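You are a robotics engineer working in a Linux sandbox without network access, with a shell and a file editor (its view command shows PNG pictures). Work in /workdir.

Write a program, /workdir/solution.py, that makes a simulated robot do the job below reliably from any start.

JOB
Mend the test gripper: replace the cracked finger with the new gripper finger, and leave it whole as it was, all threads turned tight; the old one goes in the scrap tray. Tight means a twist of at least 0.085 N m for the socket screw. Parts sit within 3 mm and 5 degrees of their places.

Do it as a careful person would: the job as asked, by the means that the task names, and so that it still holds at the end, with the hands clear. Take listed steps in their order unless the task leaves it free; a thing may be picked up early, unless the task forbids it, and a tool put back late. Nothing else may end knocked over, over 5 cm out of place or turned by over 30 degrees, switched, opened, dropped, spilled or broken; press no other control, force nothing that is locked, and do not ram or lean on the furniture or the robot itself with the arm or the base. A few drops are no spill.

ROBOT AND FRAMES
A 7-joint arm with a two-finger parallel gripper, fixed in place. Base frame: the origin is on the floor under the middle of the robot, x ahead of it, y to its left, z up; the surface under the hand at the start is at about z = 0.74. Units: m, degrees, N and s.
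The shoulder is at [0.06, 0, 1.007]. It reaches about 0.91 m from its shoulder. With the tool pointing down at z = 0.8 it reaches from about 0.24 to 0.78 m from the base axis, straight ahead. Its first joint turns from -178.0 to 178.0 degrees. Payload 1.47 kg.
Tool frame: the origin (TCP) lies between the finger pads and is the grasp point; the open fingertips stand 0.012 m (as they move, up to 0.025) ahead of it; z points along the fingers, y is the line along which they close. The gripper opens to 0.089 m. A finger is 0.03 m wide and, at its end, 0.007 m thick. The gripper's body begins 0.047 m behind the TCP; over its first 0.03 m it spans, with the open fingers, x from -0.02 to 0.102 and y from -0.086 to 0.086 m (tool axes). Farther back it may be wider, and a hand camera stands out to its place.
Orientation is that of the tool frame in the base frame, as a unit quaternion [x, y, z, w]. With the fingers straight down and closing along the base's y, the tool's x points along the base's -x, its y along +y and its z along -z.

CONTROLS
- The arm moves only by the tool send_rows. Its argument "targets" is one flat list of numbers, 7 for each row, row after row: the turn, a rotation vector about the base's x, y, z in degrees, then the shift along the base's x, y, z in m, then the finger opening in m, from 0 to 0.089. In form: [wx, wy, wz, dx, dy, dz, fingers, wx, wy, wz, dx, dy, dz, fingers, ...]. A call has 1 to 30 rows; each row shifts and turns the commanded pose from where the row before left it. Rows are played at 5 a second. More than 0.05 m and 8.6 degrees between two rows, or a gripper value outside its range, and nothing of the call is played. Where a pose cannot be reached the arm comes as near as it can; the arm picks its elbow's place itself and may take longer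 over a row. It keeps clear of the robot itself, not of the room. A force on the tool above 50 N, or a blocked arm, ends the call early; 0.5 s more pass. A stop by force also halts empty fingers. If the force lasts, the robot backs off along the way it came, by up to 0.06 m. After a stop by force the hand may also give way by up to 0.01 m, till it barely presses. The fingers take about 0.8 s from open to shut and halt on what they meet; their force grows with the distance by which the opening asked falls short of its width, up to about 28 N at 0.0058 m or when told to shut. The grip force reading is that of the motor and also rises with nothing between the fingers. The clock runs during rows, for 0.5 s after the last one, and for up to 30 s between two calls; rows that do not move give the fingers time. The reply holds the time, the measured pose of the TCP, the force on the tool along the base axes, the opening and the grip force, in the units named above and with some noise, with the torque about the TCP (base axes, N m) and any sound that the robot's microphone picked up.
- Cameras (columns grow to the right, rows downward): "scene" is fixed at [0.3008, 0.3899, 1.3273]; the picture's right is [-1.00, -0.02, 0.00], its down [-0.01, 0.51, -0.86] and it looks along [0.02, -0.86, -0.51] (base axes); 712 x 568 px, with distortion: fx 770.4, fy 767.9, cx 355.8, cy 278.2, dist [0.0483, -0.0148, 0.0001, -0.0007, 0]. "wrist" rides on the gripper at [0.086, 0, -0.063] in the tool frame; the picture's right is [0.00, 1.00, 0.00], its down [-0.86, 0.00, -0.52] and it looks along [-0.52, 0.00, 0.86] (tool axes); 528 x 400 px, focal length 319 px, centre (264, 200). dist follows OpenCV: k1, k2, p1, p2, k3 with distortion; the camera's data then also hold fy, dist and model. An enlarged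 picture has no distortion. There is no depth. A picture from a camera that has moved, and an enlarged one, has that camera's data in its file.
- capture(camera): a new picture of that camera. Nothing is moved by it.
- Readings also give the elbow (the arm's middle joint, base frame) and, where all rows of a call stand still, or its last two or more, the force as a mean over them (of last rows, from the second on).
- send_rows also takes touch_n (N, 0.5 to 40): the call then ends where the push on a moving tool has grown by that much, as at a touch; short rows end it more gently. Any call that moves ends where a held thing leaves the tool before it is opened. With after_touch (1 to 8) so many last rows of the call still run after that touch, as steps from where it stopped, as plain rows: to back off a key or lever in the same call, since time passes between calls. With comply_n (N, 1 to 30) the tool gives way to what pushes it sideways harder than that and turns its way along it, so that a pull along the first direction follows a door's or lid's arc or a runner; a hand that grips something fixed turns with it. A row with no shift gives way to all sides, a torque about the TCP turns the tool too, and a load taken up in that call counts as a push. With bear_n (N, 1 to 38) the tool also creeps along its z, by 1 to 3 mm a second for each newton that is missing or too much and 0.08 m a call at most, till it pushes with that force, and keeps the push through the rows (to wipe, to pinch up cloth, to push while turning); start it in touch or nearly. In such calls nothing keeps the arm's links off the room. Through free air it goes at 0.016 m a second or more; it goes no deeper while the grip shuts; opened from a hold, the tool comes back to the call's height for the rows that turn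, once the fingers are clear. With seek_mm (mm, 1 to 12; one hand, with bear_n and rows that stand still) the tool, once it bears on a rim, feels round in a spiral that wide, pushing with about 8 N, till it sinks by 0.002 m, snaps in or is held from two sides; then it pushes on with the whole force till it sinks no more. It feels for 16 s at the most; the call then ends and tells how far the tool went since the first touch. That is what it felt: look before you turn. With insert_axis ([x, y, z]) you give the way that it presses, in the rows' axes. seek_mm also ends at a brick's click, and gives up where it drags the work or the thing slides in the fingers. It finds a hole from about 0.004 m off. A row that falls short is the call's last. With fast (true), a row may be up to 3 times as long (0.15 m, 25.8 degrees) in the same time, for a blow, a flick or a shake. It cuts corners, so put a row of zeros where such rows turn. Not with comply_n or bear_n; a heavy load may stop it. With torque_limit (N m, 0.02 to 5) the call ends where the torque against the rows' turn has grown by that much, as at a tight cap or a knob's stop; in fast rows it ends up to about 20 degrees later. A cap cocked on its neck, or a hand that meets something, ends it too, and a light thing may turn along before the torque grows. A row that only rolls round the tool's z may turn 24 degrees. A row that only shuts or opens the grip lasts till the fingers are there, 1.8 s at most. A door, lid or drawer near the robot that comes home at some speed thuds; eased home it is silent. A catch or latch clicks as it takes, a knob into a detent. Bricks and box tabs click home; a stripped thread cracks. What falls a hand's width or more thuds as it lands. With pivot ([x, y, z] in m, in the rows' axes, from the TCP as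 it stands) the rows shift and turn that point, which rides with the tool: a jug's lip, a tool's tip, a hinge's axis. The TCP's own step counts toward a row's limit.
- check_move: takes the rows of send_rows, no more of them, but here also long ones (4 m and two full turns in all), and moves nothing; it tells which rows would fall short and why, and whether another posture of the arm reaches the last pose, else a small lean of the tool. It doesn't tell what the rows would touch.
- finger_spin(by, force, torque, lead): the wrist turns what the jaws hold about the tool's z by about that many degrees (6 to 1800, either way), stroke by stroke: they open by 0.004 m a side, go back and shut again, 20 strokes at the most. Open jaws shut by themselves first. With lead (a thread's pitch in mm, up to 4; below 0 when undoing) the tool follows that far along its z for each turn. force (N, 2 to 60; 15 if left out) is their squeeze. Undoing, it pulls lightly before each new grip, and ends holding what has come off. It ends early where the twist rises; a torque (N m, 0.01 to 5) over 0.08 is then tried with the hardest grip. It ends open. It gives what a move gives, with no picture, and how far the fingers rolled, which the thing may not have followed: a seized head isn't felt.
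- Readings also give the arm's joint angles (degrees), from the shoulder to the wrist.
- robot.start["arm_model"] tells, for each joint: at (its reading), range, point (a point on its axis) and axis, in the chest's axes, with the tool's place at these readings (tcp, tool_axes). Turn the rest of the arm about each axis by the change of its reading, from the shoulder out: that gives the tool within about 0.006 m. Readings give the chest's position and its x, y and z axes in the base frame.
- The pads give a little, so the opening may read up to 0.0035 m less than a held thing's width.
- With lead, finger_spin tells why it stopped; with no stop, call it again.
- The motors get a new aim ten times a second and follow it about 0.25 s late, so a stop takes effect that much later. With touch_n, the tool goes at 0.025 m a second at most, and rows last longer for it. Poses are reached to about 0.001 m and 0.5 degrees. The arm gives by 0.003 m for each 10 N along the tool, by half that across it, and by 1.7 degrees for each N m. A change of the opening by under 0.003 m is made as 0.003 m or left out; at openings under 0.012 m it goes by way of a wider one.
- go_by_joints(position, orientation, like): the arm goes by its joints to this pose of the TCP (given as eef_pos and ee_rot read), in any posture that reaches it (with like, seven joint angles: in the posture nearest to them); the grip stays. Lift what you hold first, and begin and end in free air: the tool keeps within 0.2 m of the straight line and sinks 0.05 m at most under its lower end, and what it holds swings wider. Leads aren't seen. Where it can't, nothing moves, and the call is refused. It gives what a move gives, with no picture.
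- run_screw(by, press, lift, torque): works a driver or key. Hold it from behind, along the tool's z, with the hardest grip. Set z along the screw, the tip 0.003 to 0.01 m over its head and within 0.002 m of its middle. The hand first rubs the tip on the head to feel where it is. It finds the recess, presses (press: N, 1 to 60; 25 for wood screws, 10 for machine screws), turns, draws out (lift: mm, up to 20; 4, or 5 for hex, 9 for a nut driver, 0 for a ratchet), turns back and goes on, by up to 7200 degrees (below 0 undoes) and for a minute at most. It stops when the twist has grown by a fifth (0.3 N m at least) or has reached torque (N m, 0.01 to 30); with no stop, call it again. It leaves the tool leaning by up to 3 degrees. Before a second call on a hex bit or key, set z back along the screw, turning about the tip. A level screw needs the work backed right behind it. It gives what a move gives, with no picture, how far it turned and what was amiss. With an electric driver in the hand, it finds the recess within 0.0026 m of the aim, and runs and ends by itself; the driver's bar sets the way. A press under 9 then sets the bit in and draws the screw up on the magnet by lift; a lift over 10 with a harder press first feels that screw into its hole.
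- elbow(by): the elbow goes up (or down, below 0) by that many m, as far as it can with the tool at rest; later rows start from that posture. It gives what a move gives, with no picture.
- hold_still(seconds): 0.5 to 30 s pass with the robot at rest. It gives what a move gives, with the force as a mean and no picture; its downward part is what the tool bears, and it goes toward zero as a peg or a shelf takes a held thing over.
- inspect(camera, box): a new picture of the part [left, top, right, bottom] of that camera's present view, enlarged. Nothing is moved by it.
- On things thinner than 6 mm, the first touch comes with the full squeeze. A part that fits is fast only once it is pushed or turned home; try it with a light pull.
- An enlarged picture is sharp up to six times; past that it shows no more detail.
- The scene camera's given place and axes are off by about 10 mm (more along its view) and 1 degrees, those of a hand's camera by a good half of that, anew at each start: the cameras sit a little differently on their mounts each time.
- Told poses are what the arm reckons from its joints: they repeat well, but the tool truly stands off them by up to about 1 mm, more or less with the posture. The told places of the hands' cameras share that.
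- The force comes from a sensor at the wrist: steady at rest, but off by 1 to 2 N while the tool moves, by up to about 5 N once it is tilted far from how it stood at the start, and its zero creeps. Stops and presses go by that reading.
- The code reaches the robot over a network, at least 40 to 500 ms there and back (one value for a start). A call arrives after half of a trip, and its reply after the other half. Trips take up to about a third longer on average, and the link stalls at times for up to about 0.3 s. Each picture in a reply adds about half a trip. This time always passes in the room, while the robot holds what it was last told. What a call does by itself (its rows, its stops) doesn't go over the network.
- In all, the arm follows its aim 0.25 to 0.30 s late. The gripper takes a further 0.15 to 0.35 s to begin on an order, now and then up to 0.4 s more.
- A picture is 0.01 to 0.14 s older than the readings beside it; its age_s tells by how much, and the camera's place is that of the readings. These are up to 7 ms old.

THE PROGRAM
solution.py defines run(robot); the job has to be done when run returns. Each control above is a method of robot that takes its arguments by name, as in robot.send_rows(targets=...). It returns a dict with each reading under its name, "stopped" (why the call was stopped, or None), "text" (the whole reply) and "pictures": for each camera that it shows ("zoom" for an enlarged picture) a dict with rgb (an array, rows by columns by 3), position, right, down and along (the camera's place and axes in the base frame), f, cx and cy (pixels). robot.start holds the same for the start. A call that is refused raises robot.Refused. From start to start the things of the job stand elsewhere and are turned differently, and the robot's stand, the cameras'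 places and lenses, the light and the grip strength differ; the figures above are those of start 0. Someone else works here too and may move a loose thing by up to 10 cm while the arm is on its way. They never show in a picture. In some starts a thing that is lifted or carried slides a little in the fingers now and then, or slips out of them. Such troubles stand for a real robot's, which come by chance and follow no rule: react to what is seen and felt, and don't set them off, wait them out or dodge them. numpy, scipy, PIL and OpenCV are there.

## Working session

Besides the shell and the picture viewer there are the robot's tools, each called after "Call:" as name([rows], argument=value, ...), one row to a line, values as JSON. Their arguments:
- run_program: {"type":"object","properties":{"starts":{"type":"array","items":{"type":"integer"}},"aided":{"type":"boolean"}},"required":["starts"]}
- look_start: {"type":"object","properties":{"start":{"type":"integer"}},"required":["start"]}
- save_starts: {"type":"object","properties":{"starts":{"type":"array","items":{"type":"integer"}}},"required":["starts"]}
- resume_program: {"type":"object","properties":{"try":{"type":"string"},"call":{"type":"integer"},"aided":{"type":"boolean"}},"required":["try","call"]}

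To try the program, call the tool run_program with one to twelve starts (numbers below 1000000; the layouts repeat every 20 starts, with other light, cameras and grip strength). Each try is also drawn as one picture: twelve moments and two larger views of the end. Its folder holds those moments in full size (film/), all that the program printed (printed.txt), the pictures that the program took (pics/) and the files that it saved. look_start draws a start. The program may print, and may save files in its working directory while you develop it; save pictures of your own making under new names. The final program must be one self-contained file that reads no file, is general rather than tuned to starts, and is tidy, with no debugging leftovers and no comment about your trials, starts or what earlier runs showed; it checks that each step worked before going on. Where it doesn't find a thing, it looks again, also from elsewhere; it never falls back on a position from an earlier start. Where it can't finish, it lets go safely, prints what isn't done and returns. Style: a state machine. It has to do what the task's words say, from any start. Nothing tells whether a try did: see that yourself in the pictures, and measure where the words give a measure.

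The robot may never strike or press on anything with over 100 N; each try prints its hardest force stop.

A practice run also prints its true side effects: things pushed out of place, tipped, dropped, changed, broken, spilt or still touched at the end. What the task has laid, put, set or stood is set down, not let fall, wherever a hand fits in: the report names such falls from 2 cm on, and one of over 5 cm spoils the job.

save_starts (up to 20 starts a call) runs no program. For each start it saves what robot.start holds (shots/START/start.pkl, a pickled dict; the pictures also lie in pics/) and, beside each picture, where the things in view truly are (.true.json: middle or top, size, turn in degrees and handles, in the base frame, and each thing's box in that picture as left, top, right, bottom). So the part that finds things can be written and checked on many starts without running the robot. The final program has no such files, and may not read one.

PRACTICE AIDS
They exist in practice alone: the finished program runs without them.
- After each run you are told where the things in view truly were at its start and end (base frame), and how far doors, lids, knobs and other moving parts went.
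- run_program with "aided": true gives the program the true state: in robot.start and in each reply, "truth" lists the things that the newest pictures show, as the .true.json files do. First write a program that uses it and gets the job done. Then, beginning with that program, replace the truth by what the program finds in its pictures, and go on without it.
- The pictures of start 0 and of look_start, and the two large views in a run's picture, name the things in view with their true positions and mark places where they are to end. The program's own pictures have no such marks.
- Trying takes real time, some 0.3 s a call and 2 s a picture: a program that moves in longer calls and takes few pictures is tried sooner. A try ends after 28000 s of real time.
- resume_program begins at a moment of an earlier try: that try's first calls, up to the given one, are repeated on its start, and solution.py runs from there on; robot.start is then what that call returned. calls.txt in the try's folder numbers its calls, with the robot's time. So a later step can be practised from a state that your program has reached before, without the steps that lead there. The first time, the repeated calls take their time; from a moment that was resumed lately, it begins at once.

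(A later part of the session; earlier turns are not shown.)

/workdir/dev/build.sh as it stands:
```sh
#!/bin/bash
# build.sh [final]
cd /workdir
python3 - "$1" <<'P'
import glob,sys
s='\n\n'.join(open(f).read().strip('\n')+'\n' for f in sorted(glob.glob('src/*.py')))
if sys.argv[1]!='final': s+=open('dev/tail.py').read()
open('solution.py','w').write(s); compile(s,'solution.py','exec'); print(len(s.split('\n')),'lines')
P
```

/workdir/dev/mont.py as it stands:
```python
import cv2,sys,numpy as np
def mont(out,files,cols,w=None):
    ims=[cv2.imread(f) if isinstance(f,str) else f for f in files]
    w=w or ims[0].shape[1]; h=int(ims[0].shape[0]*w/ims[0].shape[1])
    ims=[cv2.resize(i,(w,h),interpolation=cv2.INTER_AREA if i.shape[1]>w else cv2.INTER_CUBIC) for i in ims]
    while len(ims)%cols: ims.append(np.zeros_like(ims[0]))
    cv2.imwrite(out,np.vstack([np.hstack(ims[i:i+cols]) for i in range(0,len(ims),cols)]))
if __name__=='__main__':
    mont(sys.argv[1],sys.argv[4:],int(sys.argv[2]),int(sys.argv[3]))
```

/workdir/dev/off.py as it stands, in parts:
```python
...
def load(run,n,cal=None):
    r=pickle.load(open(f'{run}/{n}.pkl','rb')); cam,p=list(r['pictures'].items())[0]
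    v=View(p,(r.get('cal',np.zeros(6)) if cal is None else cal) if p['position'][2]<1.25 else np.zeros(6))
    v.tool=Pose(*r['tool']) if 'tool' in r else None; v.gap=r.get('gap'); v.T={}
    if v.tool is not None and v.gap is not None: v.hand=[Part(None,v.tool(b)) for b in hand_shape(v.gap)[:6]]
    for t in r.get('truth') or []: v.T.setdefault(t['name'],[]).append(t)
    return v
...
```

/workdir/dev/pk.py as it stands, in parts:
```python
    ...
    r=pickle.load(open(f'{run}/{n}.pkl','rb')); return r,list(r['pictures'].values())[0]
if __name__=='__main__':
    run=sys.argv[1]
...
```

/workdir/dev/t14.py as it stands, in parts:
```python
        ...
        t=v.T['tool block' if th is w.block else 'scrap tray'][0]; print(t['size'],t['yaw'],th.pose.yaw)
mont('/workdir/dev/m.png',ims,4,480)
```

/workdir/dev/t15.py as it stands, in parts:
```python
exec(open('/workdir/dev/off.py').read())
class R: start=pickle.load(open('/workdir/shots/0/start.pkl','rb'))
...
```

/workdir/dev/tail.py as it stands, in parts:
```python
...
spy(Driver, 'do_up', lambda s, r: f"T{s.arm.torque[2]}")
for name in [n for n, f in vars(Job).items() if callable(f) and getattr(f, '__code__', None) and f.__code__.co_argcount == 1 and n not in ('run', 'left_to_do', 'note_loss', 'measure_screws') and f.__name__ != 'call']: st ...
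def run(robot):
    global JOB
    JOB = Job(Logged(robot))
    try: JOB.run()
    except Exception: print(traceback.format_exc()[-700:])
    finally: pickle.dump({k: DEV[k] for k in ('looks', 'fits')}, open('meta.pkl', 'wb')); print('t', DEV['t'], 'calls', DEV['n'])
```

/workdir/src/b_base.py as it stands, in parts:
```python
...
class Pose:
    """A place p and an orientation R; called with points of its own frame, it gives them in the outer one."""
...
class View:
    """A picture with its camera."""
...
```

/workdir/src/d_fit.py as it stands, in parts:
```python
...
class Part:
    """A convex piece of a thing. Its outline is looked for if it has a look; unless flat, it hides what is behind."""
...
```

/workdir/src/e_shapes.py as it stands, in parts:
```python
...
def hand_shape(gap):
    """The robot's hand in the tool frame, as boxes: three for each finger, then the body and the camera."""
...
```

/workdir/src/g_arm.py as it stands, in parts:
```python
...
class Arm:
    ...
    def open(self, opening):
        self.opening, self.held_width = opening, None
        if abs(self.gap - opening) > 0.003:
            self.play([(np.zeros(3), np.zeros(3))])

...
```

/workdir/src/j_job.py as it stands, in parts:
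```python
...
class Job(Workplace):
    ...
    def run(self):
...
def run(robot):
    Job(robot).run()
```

Call:
run_program(starts=[3,16,4,5], aided=true)

```text
start 3: the program ran to its end; ended at 60 s after 29 calls; force stops 0; side effects: none; picture: runs/012_start3/film.png
truly, at the start (base frame, m): gripper finger middle [0.458, 0.197, 0.75], turned 26.0 degrees; socket screw middle [0.497, 0.407, 0.773], turned -45.0 degrees; socket screw middle [0.479, 0.388, 0.773], turned -45.0 degrees; cracked finger middle [0.46, 0.373, 0.778], turned -45.0 degrees; scrap top [0.329, 0.527, 0.744], turned -45.0 degrees; scrap tray middle [0.329, 0.527, 0.754], turned -45.0 degrees; hex key middle [0.648, 0.274, 0.797], turned -34.0 degrees; tool block middle [0.628, 0.29, 0.756], turned -34.0 degrees
truly, at the end (base frame, m): gripper finger middle [0.458, 0.197, 0.75], turned 26.0 degrees; socket screw middle [0.497, 0.407, 0.773], turned -45.0 degrees; socket screw middle [0.479, 0.388, 0.773], turned -45.0 degrees; cracked finger middle [0.46, 0.373, 0.778], turned -45.0 degrees; scrap top [0.329, 0.527, 0.744], turned -45.0 degrees; hex key middle [0.648, 0.274, 0.797], turned -34.0 degrees; tool block middle [0.628, 0.29, 0.756], turned -34.0 degrees; scrap tray middle [0.329, 0.527, 0.754], turned -45.0 degrees; leaflet middle [0.61, 0.662, 0.873], turned -42.0 degrees; processor card middle [0.3, 0.722, 0.776], turned -45.0 degrees; plug-in relay middle [0.235, 0.667, 0.758], turned -45.0 degrees; plug-in relay middle [0.187, 0.619, 0.758], turned -45.0 degrees; card stand middle [0.302, 0.723, 0.748], turned -45.0 degrees
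Traceback (most recent call last):
  File "solution.py", line 1494, in run
    try: JOB.run()
         ~~~~~~~^^
  File "solution.py", line 1055, in run
    state = state()
  File "solution.py", line 1471, in call
    try: return fn(self)
                ~~^^^^^^
  File "solution.py", line 1136, in survey
    self.measure_screws()
    ~~~~~~~~~~~~~~~~~~~^^
  File "solution.py", line 1461, in call
    r = fn(self, *a, **k)
  File "solution.py", line 1152, in measure_screws
    for x in self.screws_that_are("seated", "free", "started", "tight"):
             ~~~~~~~~~~~~~~~~~~~~^^^^^^^^^^^^^^^^^^^^^^^^^^^^^^^^^^^^^^
TypeError: state.<locals>.call() takes 1 positional argument but 5 were given

t 59.2 calls 29

start 16: the program ran to its end; ended at 56 s after 29 calls; force stops 0; side effects: none; picture: runs/012_start16/film.png
truly, at the start (base frame, m): gripper finger middle [0.412, -0.358, 0.75], turned 2.0 degrees; socket screw middle [0.489, -0.164, 0.773], turned -90.0 degrees; socket screw middle [0.463, -0.164, 0.773], turned -90.0 degrees; cracked finger middle [0.439, -0.161, 0.778], turned -90.0 degrees; scrap top [0.455, 0.04, 0.744], turned -90.0 degrees; plug-in relay middle [0.42, 0.205, 0.758], turned -90.0 degrees; plug-in relay middle [0.488, 0.205, 0.758], turned -90.0 degrees; processor card middle [0.572, 0.198, 0.776], turned -90.0 degrees; motor driver middle [0.34, 0.235, 0.753], turned -90.0 degrees; motor driver middle [0.34, 0.305, 0.755], turned -90.0 degrees; scrap tray middle [0.455, 0.04, 0.754], turned -90.0 degrees; card stand middle [0.575, 0.198, 0.748], turned -90.0 degrees; motor driver middle [0.34, 0.375, 0.753], turned -90.0 degrees; motor driver middle [0.34, 0.445, 0.755], turned -90.0 degrees
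truly, at the end (base frame, m): gripper finger middle [0.412, -0.358, 0.75], turned 2.0 degrees; socket screw middle [0.489, -0.164, 0.773], turned -90.0 degrees; socket screw middle [0.463, -0.164, 0.773], turned -90.0 degrees; cracked finger middle [0.439, -0.161, 0.778], turned -90.0 degrees; scrap top [0.455, 0.04, 0.744], turned -90.0 degrees; hex key middle [0.556, -0.353, 0.797], turned -94.0 degrees; tool block middle [0.56, -0.327, 0.756], turned -94.0 degrees; scrap tray middle [0.455, 0.04, 0.754], turned -90.0 degrees; leaflet middle [0.765, -0.062, 0.873], turned -84.0 degrees; processor card middle [0.572, 0.198, 0.776], turned -90.0 degrees; plug-in relay middle [0.488, 0.205, 0.758], turned -90.0 degrees; plug-in relay middle [0.42, 0.205, 0.758], turned -90.0 degrees; card stand middle [0.575, 0.198, 0.748], turned -90.0 degrees; motor driver middle [0.34, 0.235, 0.753], turned -90.0 degrees
Traceback (most recent call last):
  File "solution.py", line 1494, in run
    try: JOB.run()
         ~~~~~~~^^
  File "solution.py", line 1055, in run
    state = state()
  File "solution.py", line 1471, in call
    try: return fn(self)
                ~~^^^^^^
  File "solution.py", line 1136, in survey
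    self.measure_screws()
    ~~~~~~~~~~~~~~~~~~~^^
  File "solution.py", line 1461, in call
    r = fn(self, *a, **k)
  File "solution.py", line 1152, in measure_screws
    for x in self.screws_that_are("seated", "free", "started", "tight"):
             ~~~~~~~~~~~~~~~~~~~~^^^^^^^^^^^^^^^^^^^^^^^^^^^^^^^^^^^^^^
TypeError: state.<locals>.call() takes 1 positional argument but 5 were given

t 56.0 calls 29

start 4: the program ran to its end; ended at 52 s after 29 calls; force stops 0; side effects: none; picture: runs/012_start4/film.png
truly, at the start (base frame, m): gripper finger middle [0.171, -0.567, 0.75], turned 162.0 degrees; socket screw middle [0.336, -0.497, 0.773], turned -135.0 degrees; socket screw middle [0.317, -0.479, 0.773], turned -135.0 degrees; cracked finger middle [0.302, -0.46, 0.778], turned -135.0 degrees; scrap top [0.456, -0.329, 0.744], turned -135.0 degrees; plug-in relay middle [0.548, -0.187, 0.758], turned -135.0 degrees; motor driver middle [0.513, -0.11, 0.753], turned -135.0 degrees; scrap tray middle [0.456, -0.329, 0.754], turned -135.0 degrees; plug-in relay middle [0.596, -0.236, 0.758], turned -135.0 degrees; motor driver middle [0.562, -0.06, 0.755], turned -135.0 degrees; processor card middle [0.651, -0.3, 0.776], turned -135.0 degrees; card stand middle [0.653, -0.302, 0.748], turned -135.0 degrees; motor driver middle [0.612, -0.011, 0.753], turned -135.0 degrees; motor driver middle [0.661, 0.039, 0.755], turned -135.0 degrees
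truly, at the end (base frame, m): gripper finger middle [0.171, -0.567, 0.75], turned 162.0 degrees; socket screw middle [0.336, -0.497, 0.773], turned -135.0 degrees; socket screw middle [0.317, -0.479, 0.773], turned -135.0 degrees; cracked finger middle [0.302, -0.46, 0.778], turned -135.0 degrees; scrap top [0.456, -0.329, 0.744], turned -135.0 degrees; hex key middle [0.314, -0.708, 0.797], turned -135.0 degrees; tool block middle [0.333, -0.69, 0.756], turned -135.0 degrees; scrap tray middle [0.456, -0.329, 0.754], turned -135.0 degrees; leaflet middle [0.626, -0.672, 0.873], turned -134.0 degrees; processor card middle [0.651, -0.3, 0.776], turned -135.0 degrees; plug-in relay middle [0.596, -0.236, 0.758], turned -135.0 degrees; plug-in relay middle [0.548, -0.187, 0.758], turned -135.0 degrees; card stand middle [0.653, -0.302, 0.748], turned -135.0 degrees; motor driver middle [0.513, -0.11, 0.753], turned -135.0 degrees
Traceback (most recent call last):
  File "solution.py", line 1494, in run
    try: JOB.run()
         ~~~~~~~^^
  File "solution.py", line 1055, in run
    state = state()
  File "solution.py", line 1471, in call
    try: return fn(self)
                ~~^^^^^^
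  File "solution.py", line 1136, in survey
    self.measure_screws()
    ~~~~~~~~~~~~~~~~~~~^^
  File "solution.py", line 1461, in call
    r = fn(self, *a, **k)
  File "solution.py", line 1152, in measure_screws
    for x in self.screws_that_are("seated", "free", "started", "tight"):
             ~~~~~~~~~~~~~~~~~~~~^^^^^^^^^^^^^^^^^^^^^^^^^^^^^^^^^^^^^^
TypeError: state.<locals>.call() takes 1 positional argument but 5 were given

t 51.5 calls 29

start 5: the program ran to its end; ended at 50 s after 29 calls; force stops 0; side effects: none; picture: runs/012_start5/film.png
truly, at the start (base frame, m): gripper finger middle [0.475, 0.235, 0.75], turned -126.0 degrees; socket screw middle [0.426, 0.407, 0.773], turned -45.0 degrees; socket screw middle [0.408, 0.388, 0.773], turned -45.0 degrees; cracked finger middle [0.389, 0.373, 0.778], turned -45.0 degrees; scrap top [0.258, 0.527, 0.744], turned -45.0 degrees; hex key middle [0.536, 0.279, 0.797], turned -41.0 degrees; tool block middle [0.517, 0.297, 0.756], turned -41.0 degrees; leaflet middle [0.646, 0.539, 0.873], turned -43.0 degrees
truly, at the end (base frame, m): gripper finger middle [0.475, 0.235, 0.75], turned -126.0 degrees; socket screw middle [0.426, 0.407, 0.773], turned -45.0 degrees; socket screw middle [0.408, 0.388, 0.773], turned -45.0 degrees; cracked finger middle [0.389, 0.373, 0.778], turned -45.0 degrees; scrap top [0.258, 0.527, 0.744], turned -45.0 degrees; hex key middle [0.536, 0.279, 0.797], turned -41.0 degrees; tool block middle [0.517, 0.297, 0.756], turned -41.0 degrees; scrap tray middle [0.258, 0.527, 0.754], turned -45.0 degrees; leaflet middle [0.646, 0.539, 0.873], turned -43.0 degrees; processor card middle [0.229, 0.722, 0.776], turned -45.0 degrees; plug-in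 relay middle [0.165, 0.667, 0.758], turned -45.0 degrees; plug-in relay middle [0.117, 0.619, 0.758], turned -45.0 degrees; card stand middle [0.231, 0.723, 0.748], turned -45.0 degrees
Traceback (most recent call last):
  File "solution.py", line 1494, in run
    try: JOB.run()
         ~~~~~~~^^
  File "solution.py", line 1055, in run
    state = state()
  File "solution.py", line 1471, in call
    try: return fn(self)
                ~~^^^^^^
  File "solution.py", line 1136, in survey
    self.measure_screws()
    ~~~~~~~~~~~~~~~~~~~^^
  File "solution.py", line 1461, in call
    r = fn(self, *a, **k)
  File "solution.py", line 1152, in measure_screws
    for x in self.screws_that_are("seated", "free", "started", "tight"):
             ~~~~~~~~~~~~~~~~~~~~^^^^^^^^^^^^^^^^^^^^^^^^^^^^^^^^^^^^^^
TypeError: state.<locals>.call() takes 1 positional argument but 5 were given

t 49.9 calls 29
```

```bash
cd /workdir; sed -i "s/not in ('run', 'left_to_do'/not in ('screws_that_are', 'run', 'left_to_do'/; s/format_exc()\[-700:\]/format_exc()[-330:]/" dev/tail.py; dev/build.sh; cat runs/012_start{3,4}/notes.txt
```

```text
1497 lines
[0 t0] FIND_GRIPPER
[1 t0]   search bench 0.8
[5 t11]   search bench 0.71
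[5 t11] CALIBRATE
[21 t39]   cal [5.2, 4.5, -3.7, -6.2, 1.4, 6.2] worst 0.3 z 792.5
[21 t39] SURVEY
[25 t47]   search red 0.97
[25 t47]    find the scrap tray [-23.4, 202.0, 0.0] y0.2 q[0.68, 0.78]
[25 t47]   search cream 0.92
[25 t47]    find the key's block [21.3, -176.1, 0.0] y-78.8 q[0.78, 0.8]
[25 t47]   search blue 0.86
[25 t47]    find the new finger [-149.8, -87.3, 0.0] y71.6 q[0.8, 0.99]
[29 t59] !! TypeError state.<locals>.call() takes 1 positional argument but 5 were given
[0 t0] FIND_GRIPPER
[1 t0]   search bench 0.81
[5 t10]   search bench 0.85
[5 t10] CALIBRATE
[21 t34]   cal [13.4, 5.9, -2.5, -3.4, -7.4, 3.2] worst 0.2 z 792.4
[21 t34] SURVEY
[25 t41]   search red 0.97
[25 t41]    find the scrap tray [-20.9, 202.4, 0.0] y-179.8 q[0.86, 0.9]
[25 t41]   search cream 0.69
[25 t41]    find the key's block [147.6, -139.4, 0.0] y-89.7 q[0.9, 0.92]
[25 t41]   search blue 0.95
[25 t41]    find the new finger [-40.4, -200.6, 0.0] y-62.8 q[0.92, 0.98]
[29 t52] !! TypeError state.<locals>.call() takes 1 positional argument but 5 were given
```

Call:
run_program(starts=[3,4], aided=true)

```text
start 3: the program ran to its end; ended at 363 s after 173 calls; force stops 0; side effects: none; picture: runs/013_start3/film.png
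truly, at the start (base frame, m): gripper finger middle [0.458, 0.197, 0.75], turned 26.0 degrees; socket screw middle [0.497, 0.407, 0.773], turned -45.0 degrees; socket screw middle [0.479, 0.388, 0.773], turned -45.0 degrees; cracked finger middle [0.46, 0.373, 0.778], turned -45.0 degrees; scrap top [0.329, 0.527, 0.744], turned -45.0 degrees; scrap tray middle [0.329, 0.527, 0.754], turned -45.0 degrees; hex key middle [0.648, 0.274, 0.797], turned -34.0 degrees; tool block middle [0.628, 0.29, 0.756], turned -34.0 degrees
truly, at the end (base frame, m): gripper finger middle [0.458, 0.197, 0.75], turned 26.0 degrees; socket screw middle [0.497, 0.407, 0.773], turned -45.0 degrees; socket screw middle [0.479, 0.388, 0.777], turned 139.0 degrees; cracked finger middle [0.46, 0.373, 0.778], turned -45.0 degrees; scrap top [0.329, 0.527, 0.744], turned -45.0 degrees; hex key middle [0.461, 0.388, 0.833], turned 107.0 degrees; tool block middle [0.628, 0.29, 0.756], turned -34.0 degrees; scrap tray middle [0.329, 0.527, 0.754], turned -45.0 degrees; leaflet middle [0.61, 0.662, 0.873], turned -42.0 degrees; processor card middle [0.3, 0.722, 0.776], turned -45.0 degrees; plug-in relay middle [0.235, 0.667, 0.758], turned -45.0 degrees; plug-in relay middle [0.187, 0.619, 0.758], turned -45.0 degrees; card stand middle [0.302, 0.723, 0.748], turned -45.0 degrees
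take_key: the key's block was not where it had been
take_key: the key's block was not where it had been
take_key: the key's block was not where it had been
undo: targets must be a list of 7 to 210 entries
undo: targets must be a list of 7 to 210 entries
undo: targets must be a list of 7 to 210 entries
undo: targets must be a list of 7 to 210 entries
undo: the key did not go into the front screw
not done: the cracked finger is not in the scrap tray
not done: the new finger is not fitted
not done: the front screw is not tight in the new finger
not done: the rear screw is not tight in the new finger
not done: the hex key is not back in its block
t 363.2 calls 169

start 4: the program ran to its end; ended at 53 s after 30 calls; force stops 0; side effects: none; picture: runs/013_start4/film.png
truly, at the start (base frame, m): gripper finger middle [0.171, -0.567, 0.75], turned 162.0 degrees; socket screw middle [0.336, -0.497, 0.773], turned -135.0 degrees; socket screw middle [0.317, -0.479, 0.773], turned -135.0 degrees; cracked finger middle [0.302, -0.46, 0.778], turned -135.0 degrees; scrap top [0.456, -0.329, 0.744], turned -135.0 degrees; plug-in relay middle [0.548, -0.187, 0.758], turned -135.0 degrees; motor driver middle [0.513, -0.11, 0.753], turned -135.0 degrees; scrap tray middle [0.456, -0.329, 0.754], turned -135.0 degrees; plug-in relay middle [0.596, -0.236, 0.758], turned -135.0 degrees; motor driver middle [0.562, -0.06, 0.755], turned -135.0 degrees; processor card middle [0.651, -0.3, 0.776], turned -135.0 degrees; card stand middle [0.653, -0.302, 0.748], turned -135.0 degrees; motor driver middle [0.612, -0.011, 0.753], turned -135.0 degrees; motor driver middle [0.661, 0.039, 0.755], turned -135.0 degrees
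truly, at the end (base frame, m): gripper finger middle [0.171, -0.567, 0.75], turned 162.0 degrees; socket screw middle [0.336, -0.497, 0.773], turned -135.0 degrees; socket screw middle [0.317, -0.479, 0.773], turned -135.0 degrees; cracked finger middle [0.302, -0.46, 0.778], turned -135.0 degrees; scrap top [0.456, -0.329, 0.744], turned -135.0 degrees; hex key middle [0.314, -0.708, 0.797], turned -135.0 degrees; tool block middle [0.333, -0.69, 0.756], turned -135.0 degrees; scrap tray middle [0.456, -0.329, 0.754], turned -135.0 degrees; leaflet middle [0.626, -0.672, 0.873], turned -134.0 degrees; processor card middle [0.651, -0.3, 0.776], turned -135.0 degrees; plug-in relay middle [0.596, -0.236, 0.758], turned -135.0 degrees; plug-in relay middle [0.548, -0.187, 0.758], turned -135.0 degrees
take_key: the hand cannot get there
take_key: the hand cannot get there
take_key: the hand cannot get there
take_key: the hand cannot get there
take_key: the hand cannot get there
not done: the cracked finger is not in the scrap tray
not done: the new finger is not fitted
not done: the front screw is not tight in the new finger
not done: the rear screw is not tight in the new finger
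t 53.1 calls 30
```

```bash
cd /workdir; cat > dev/fv.py <<'E'
# fv.py RUN cols width n1 n2 ... : draws the last fit made with the picture of call n (n+ = best fit)
exec(open('/workdir/dev/off.py').read())
def picture(run,n):
    return cv2.imread(glob.glob(f'/workdir/runs/{run}/pics/{n+1:03d}_*.png')[0])
def view(run,n):
    m=pickle.load(open(f'/workdir/runs/{run}/meta.pkl','rb')); l=[l for l in m['looks'] if l['n']==n][0]
    v=View(dict(l['cam'],rgb=picture(run,n)[:,:,::-1]),l['cal']); v.tool=Pose(*l['tool']); v.meta=l; v.T={}
    v.hand=[Part(None,v.tool(b)) for b in hand_shape(l['gap'])[:6]]
    for t in l['truth'] or []: v.T.setdefault(t['name'],[]).append(t)
    return v
if __name__=='__main__':
    ims=[]; run=sys.argv[1]
    for a in sys.argv[4:]:
        if ':' in a: run,a=a.split(':')
        m=pickle.load(open(f'/workdir/runs/{run}/meta.pkl','rb'))
        n=int(a); im=cv2.resize(picture(run,n),None,fx=2,fy=2,interpolation=cv2.INTER_CUBIC)
        fs=[(f['share'],px) for f in m['fits'] for k,px in f['px'] if k==n]
        if fs:
            for q in np.float32(fs[-1][1]): cv2.circle(im,tuple(int(round((c+0.5)*2-0.5)) for c in q),2,(0,255,255),-1)
        cv2.putText(im,f"{run[4:]} {n} {fs[-1][0]:.2f}" if fs else f'{run[4:]} {n}',(8,36),0,1.2,(255,0,255),2); ims.append(im)
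    mont('/workdir/dev/m.png',ims,int(sys.argv[2]),int(sys.argv[3]))
E
cut -c1-170 runs/013_start3/notes.txt | tail -n +13 | head -70; tail -n +13 runs/013_start4/notes.txt | head -4; ls runs/013_start3/pics | grep png | tr '\n' ' '
```

```text
[29 t60]    measure_screws [[-1.1, -0.3, 0.4], [-1.2, -0.2, 0.5]] q[0.99, 0.98, 0.93, 0.93] yaw 45.15
[29 t60] TAKE_KEY
[35 t71]   search cream 0.92
[35 t71]    find the key's block [23.3, -175.6, 0.0] y-78.6 q[0.49, 0.8]
[35 t71] !! Trouble the key's block was not where it had been
[35 t71] TAKE_KEY
[41 t84]   search cream 0.92
[41 t84]    find the key's block [23.6, -175.7, 0.0] y-78.7 q[0.53, 0.79]
[41 t84] !! Trouble the key's block was not where it had been
[41 t84] TAKE_KEY
[47 t96]   search cream 0.92
[47 t96]    find the key's block [23.3, -175.6, 0.0] y-78.7 q[0.5, 0.78]
[47 t96] !! Trouble the key's block was not where it had been
[47 t96] TAKE_KEY
[49 t102]    confirm the key's block [22.3, -175.3, 0.0] y-79.0 q0.62
[50 t102]    see_standing_key lean [-1.3, -1.3] s0.97 q0.97 true tilt 2
[55 t113] UNDO
[58 t117]    see_held [-2.2, 0.3, 96.3] was [-0.3, 0.2, 93.4] lean [-0.3, -0.1] q0.90 true centre [-0.5, 0.9, 42.7]
[61 t122]    lower -2.8
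[61 t122]    touched_at [-0.7, 0.1, 93.5]
[70 t141]    swing (75,) stiff False tip [0.1, 0.7, -3.6] F[-2.2, -0.1, 4.7]
[70 t141] !! Refused targets must be a list of 7 to 210 entries
[70 t141] UNDO
[73 t148]    see_held [-1.9, 0.1, 95.7] was [-0.7, 0.1, 93.5] lean [-0.2, -0.1] q0.85 true centre [0.3, 0.3, 42.5]
[76 t153]    lower -2.3
[76 t153]    touched_at [-0.6, -0.0, 93.4]
[83 t170]    swing (75,) stiff False tip [0.4, 0.5, -3.1] F[-1.2, -0.3, 4.3]
[83 t170] !! Refused targets must be a list of 7 to 210 entries
[83 t170] UNDO
[86 t177]    see_held [-1.9, 0.3, 95.7] was [-0.6, -0.0, 93.4] lean [-0.3, -0.2] q0.87 true centre [-0.4, 0.5, 41.9]
[90 t183]    lower -2.2
[90 t183]    touched_at [-0.7, 0.2, 93.5]
[96 t199]    swing (75,) stiff False tip [-0.1, 0.6, -3.4] F[-1.8, 0.7, 4.4]
[96 t199] !! Refused targets must be a list of 7 to 210 entries
[96 t199] UNDO
[99 t205]    see_held [-2.5, -0.0, 96.1] was [-0.7, 0.2, 93.5] lean [-0.3, -0.1] q0.95 true centre [-0.2, 0.3, 42.4]
[103 t212]    lower -2.6
[103 t212]    touched_at [-1.1, -0.1, 93.5]
[112 t231]    swing (75,) stiff False tip [1.0, 1.1, -3.2] F[-1.9, -0.5, 3.5]
[112 t231] !! Refused targets must be a list of 7 to 210 entries
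[112 t231] UNDO
[115 t238]    see_held [1.3, 0.2, 94.9] was [-1.1, -0.1, 93.5] lean [-1.6, -0.2] q0.70 true centre [-0.2, 1.0, 42.5]
[118 t243]    lower -1.5
[118 t243]    touched_at [2.1, 0.1, 93.4]
[126 t261]    swing (75,) stiff False tip [0.9, 0.9, 0.7] F[-0.3, -0.3, 3.3]
[132 t273]    swing (75,) stiff False tip [2.0, -0.6, 1.1] F[0.1, 0.8, 4.2]
[137 t284]    swing (75,) stiff False tip [-0.2, -2.0, -2.6] F[1.4, -0.9, 2.6]
[138 t287]    swing (75,) stiff False tip [1.7, -0.5, -2.4] F[2.0, 1.1, 3.3]
[139 t290]    swing (75,) stiff False tip [1.2, 1.6, -2.2] F[-0.8, 2.6, 4.5]
[140 t293]    swing (75,) stiff False tip [-1.0, 1.6, -1.9] F[-2.5, 0.1, 3.0]
[141 t294]    swing (30.0,) stiff False tip [-1.0, 0.7, -2.1] F[-2.6, -1.0, 4.6]
[150 t317]    swing (75,) stiff False tip [-0.0, -0.8, -1.8] F[0.9, -1.7, 3.7]
[151 t320]    swing (75,) stiff False tip [1.1, -0.1, -1.6] F[1.5, -0.3, 4.0]
[152 t322]    swing (75,) stiff False tip [0.6, 0.9, -1.4] F[0.2, 0.8, 4.3]
[153 t326]    swing (75,) stiff False tip [-0.3, 0.8, -1.2] F[-0.8, 0.0, 4.3]
[154 t327]    swing (30.0,) stiff False tip [-0.8, 0.4, -1.0] F[-0.6, -0.6, 4.4]
[161 t346]    swing (75,) stiff False tip [0.1, -0.6, -0.9] F[-1.5, 0.6, 3.7]
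[162 t349]    swing (75,) stiff False tip [0.8, -0.3, -0.8] F[-0.4, 1.4, 3.8]
[163 t352]    swing (75,) stiff False tip [0.9, 0.5, -0.7] F[-0.7, 2.0, 2.9]
[164 t355]    swing (75,) stiff False tip [-0.0, 0.3, -0.6] F[-2.5, 0.4, 5.0]
[165 t357]    swing (30.0,) stiff False tip [-0.2, 0.0, -0.5] F[-2.8, -0.5, 4.9]
[166 t358] !! Trouble the key did not go into the front screw
[166 t358] GIVE_UP
[29 t51]    measure_screws [[-2.7, -2.1, 0.0], [-2.8, -2.1, 0.1]] q[0.72, 0.72, 0.75, 0.49] yaw -45.16
[29 t51] TAKE_KEY
[29 t51] !! Trouble the hand cannot get there
[29 t51] TAKE_KEY
000_scene.png 000_wrist.png 001_scene.png 007_wrist.png 009_wrist.png 012_wrist.png 014_wrist.png 017_wrist.png 019_wrist.png 022_wrist.png 024_wrist.png 027_wrist.png 030_wrist.png 032_wrist.png 035_zoom.png 038_zoom.png 040_zoom.png 043_wrist.png 045_wrist.png 048_zoom.png 050_wrist.png 053_wrist.png 056_zoom.png 058_wrist.png 061_wrist.png 064_zoom.png 065_wrist.png 074_wrist.png 075_zoom.png 093_wrist.png 094_zoom.png 108_wrist.png 109_zoom.png 124_wrist.png 125_zoom.png 142_wrist.png 143_zoom.png 
```

```bash
cd /workdir; python3 - <<'E'
p='dev/fv.py'; s=open(p).read()
s=s.replace('''    return cv2.imread(glob.glob(f'/workdir/runs/{run}/pics/{n+1:03d}_*.png')[0])''','''    m=pickle.load(open(f'/workdir/runs/{run}/meta.pkl','rb')); i=[l['n'] for l in m['looks']].index(n)
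    return cv2.imread([f for f in sorted(glob.glob(f'/workdir/runs/{run}/pics/*.png'),key=lambda f:int(f.split('/')[-1].split('_')[0])) if '/000_' not in f and 'scene' not in f][i])''')
open(p,'w').write(s)
E
python3 -c "
import pickle
print([(l['n'],l['tag'][:6]) for l in pickle.load(open('runs/013_start3/meta.pkl','rb'))['looks']][9:])"; python3 dev/fv.py 013_start3 3 640 31 49 57 58 114 115
```

```text
[(23, 'survey'), (25, 'survey'), (27, 'survey'), (29, 'survey'), (31, 'take_k'), (33, 'take_k'), (35, 'take_k'), (37, 'take_k'), (39, 'take_k'), (41, 'take_k'), (43, 'take_k'), (45, 'take_k'), (47, 'take_k'), (49, 'take_k'), (50, 'take_k'), (57, 'undo'), (58, 'undo'), (72, 'undo'), (73, 'undo'), (85, 'undo'), (86, 'undo'), (98, 'undo'), (99, 'undo'), (114, 'undo'), (115, 'undo')]
```

View /workdir/dev/m.png

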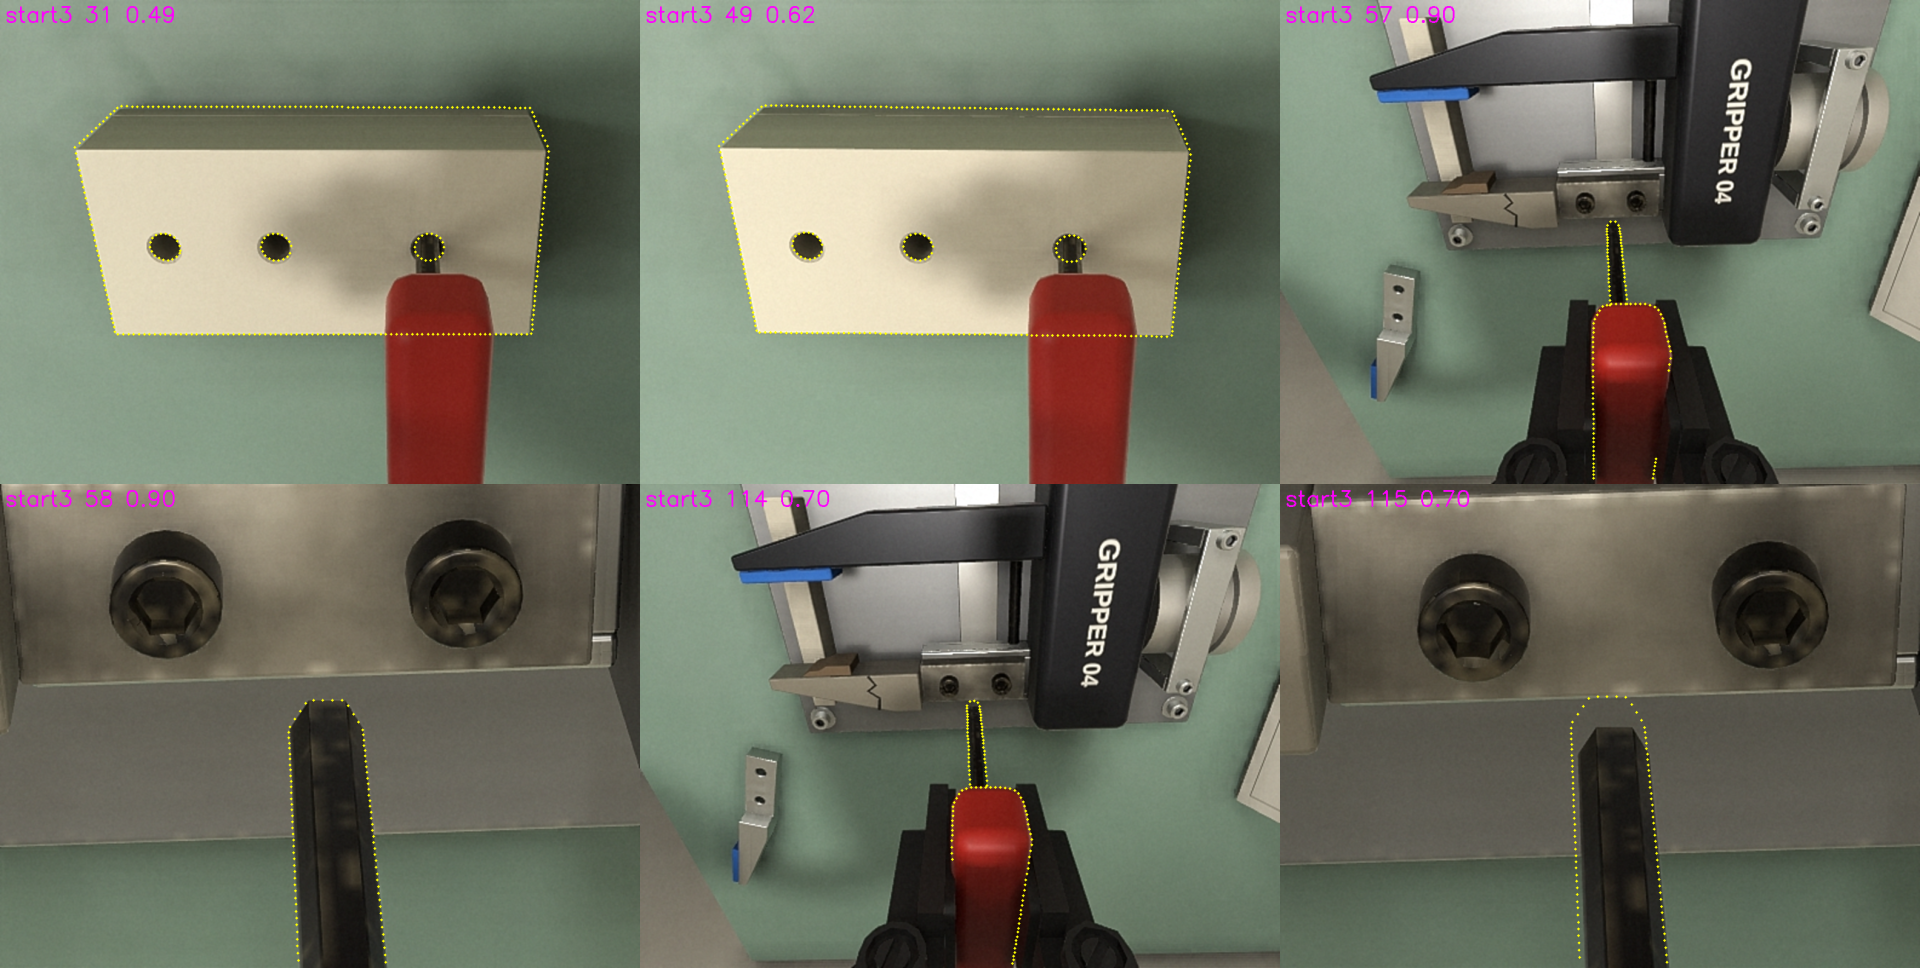

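```bash
cd /workdir; python3 dev/fv.py 013_start4 3 640 23 27 29
```

```text
(no output)
```

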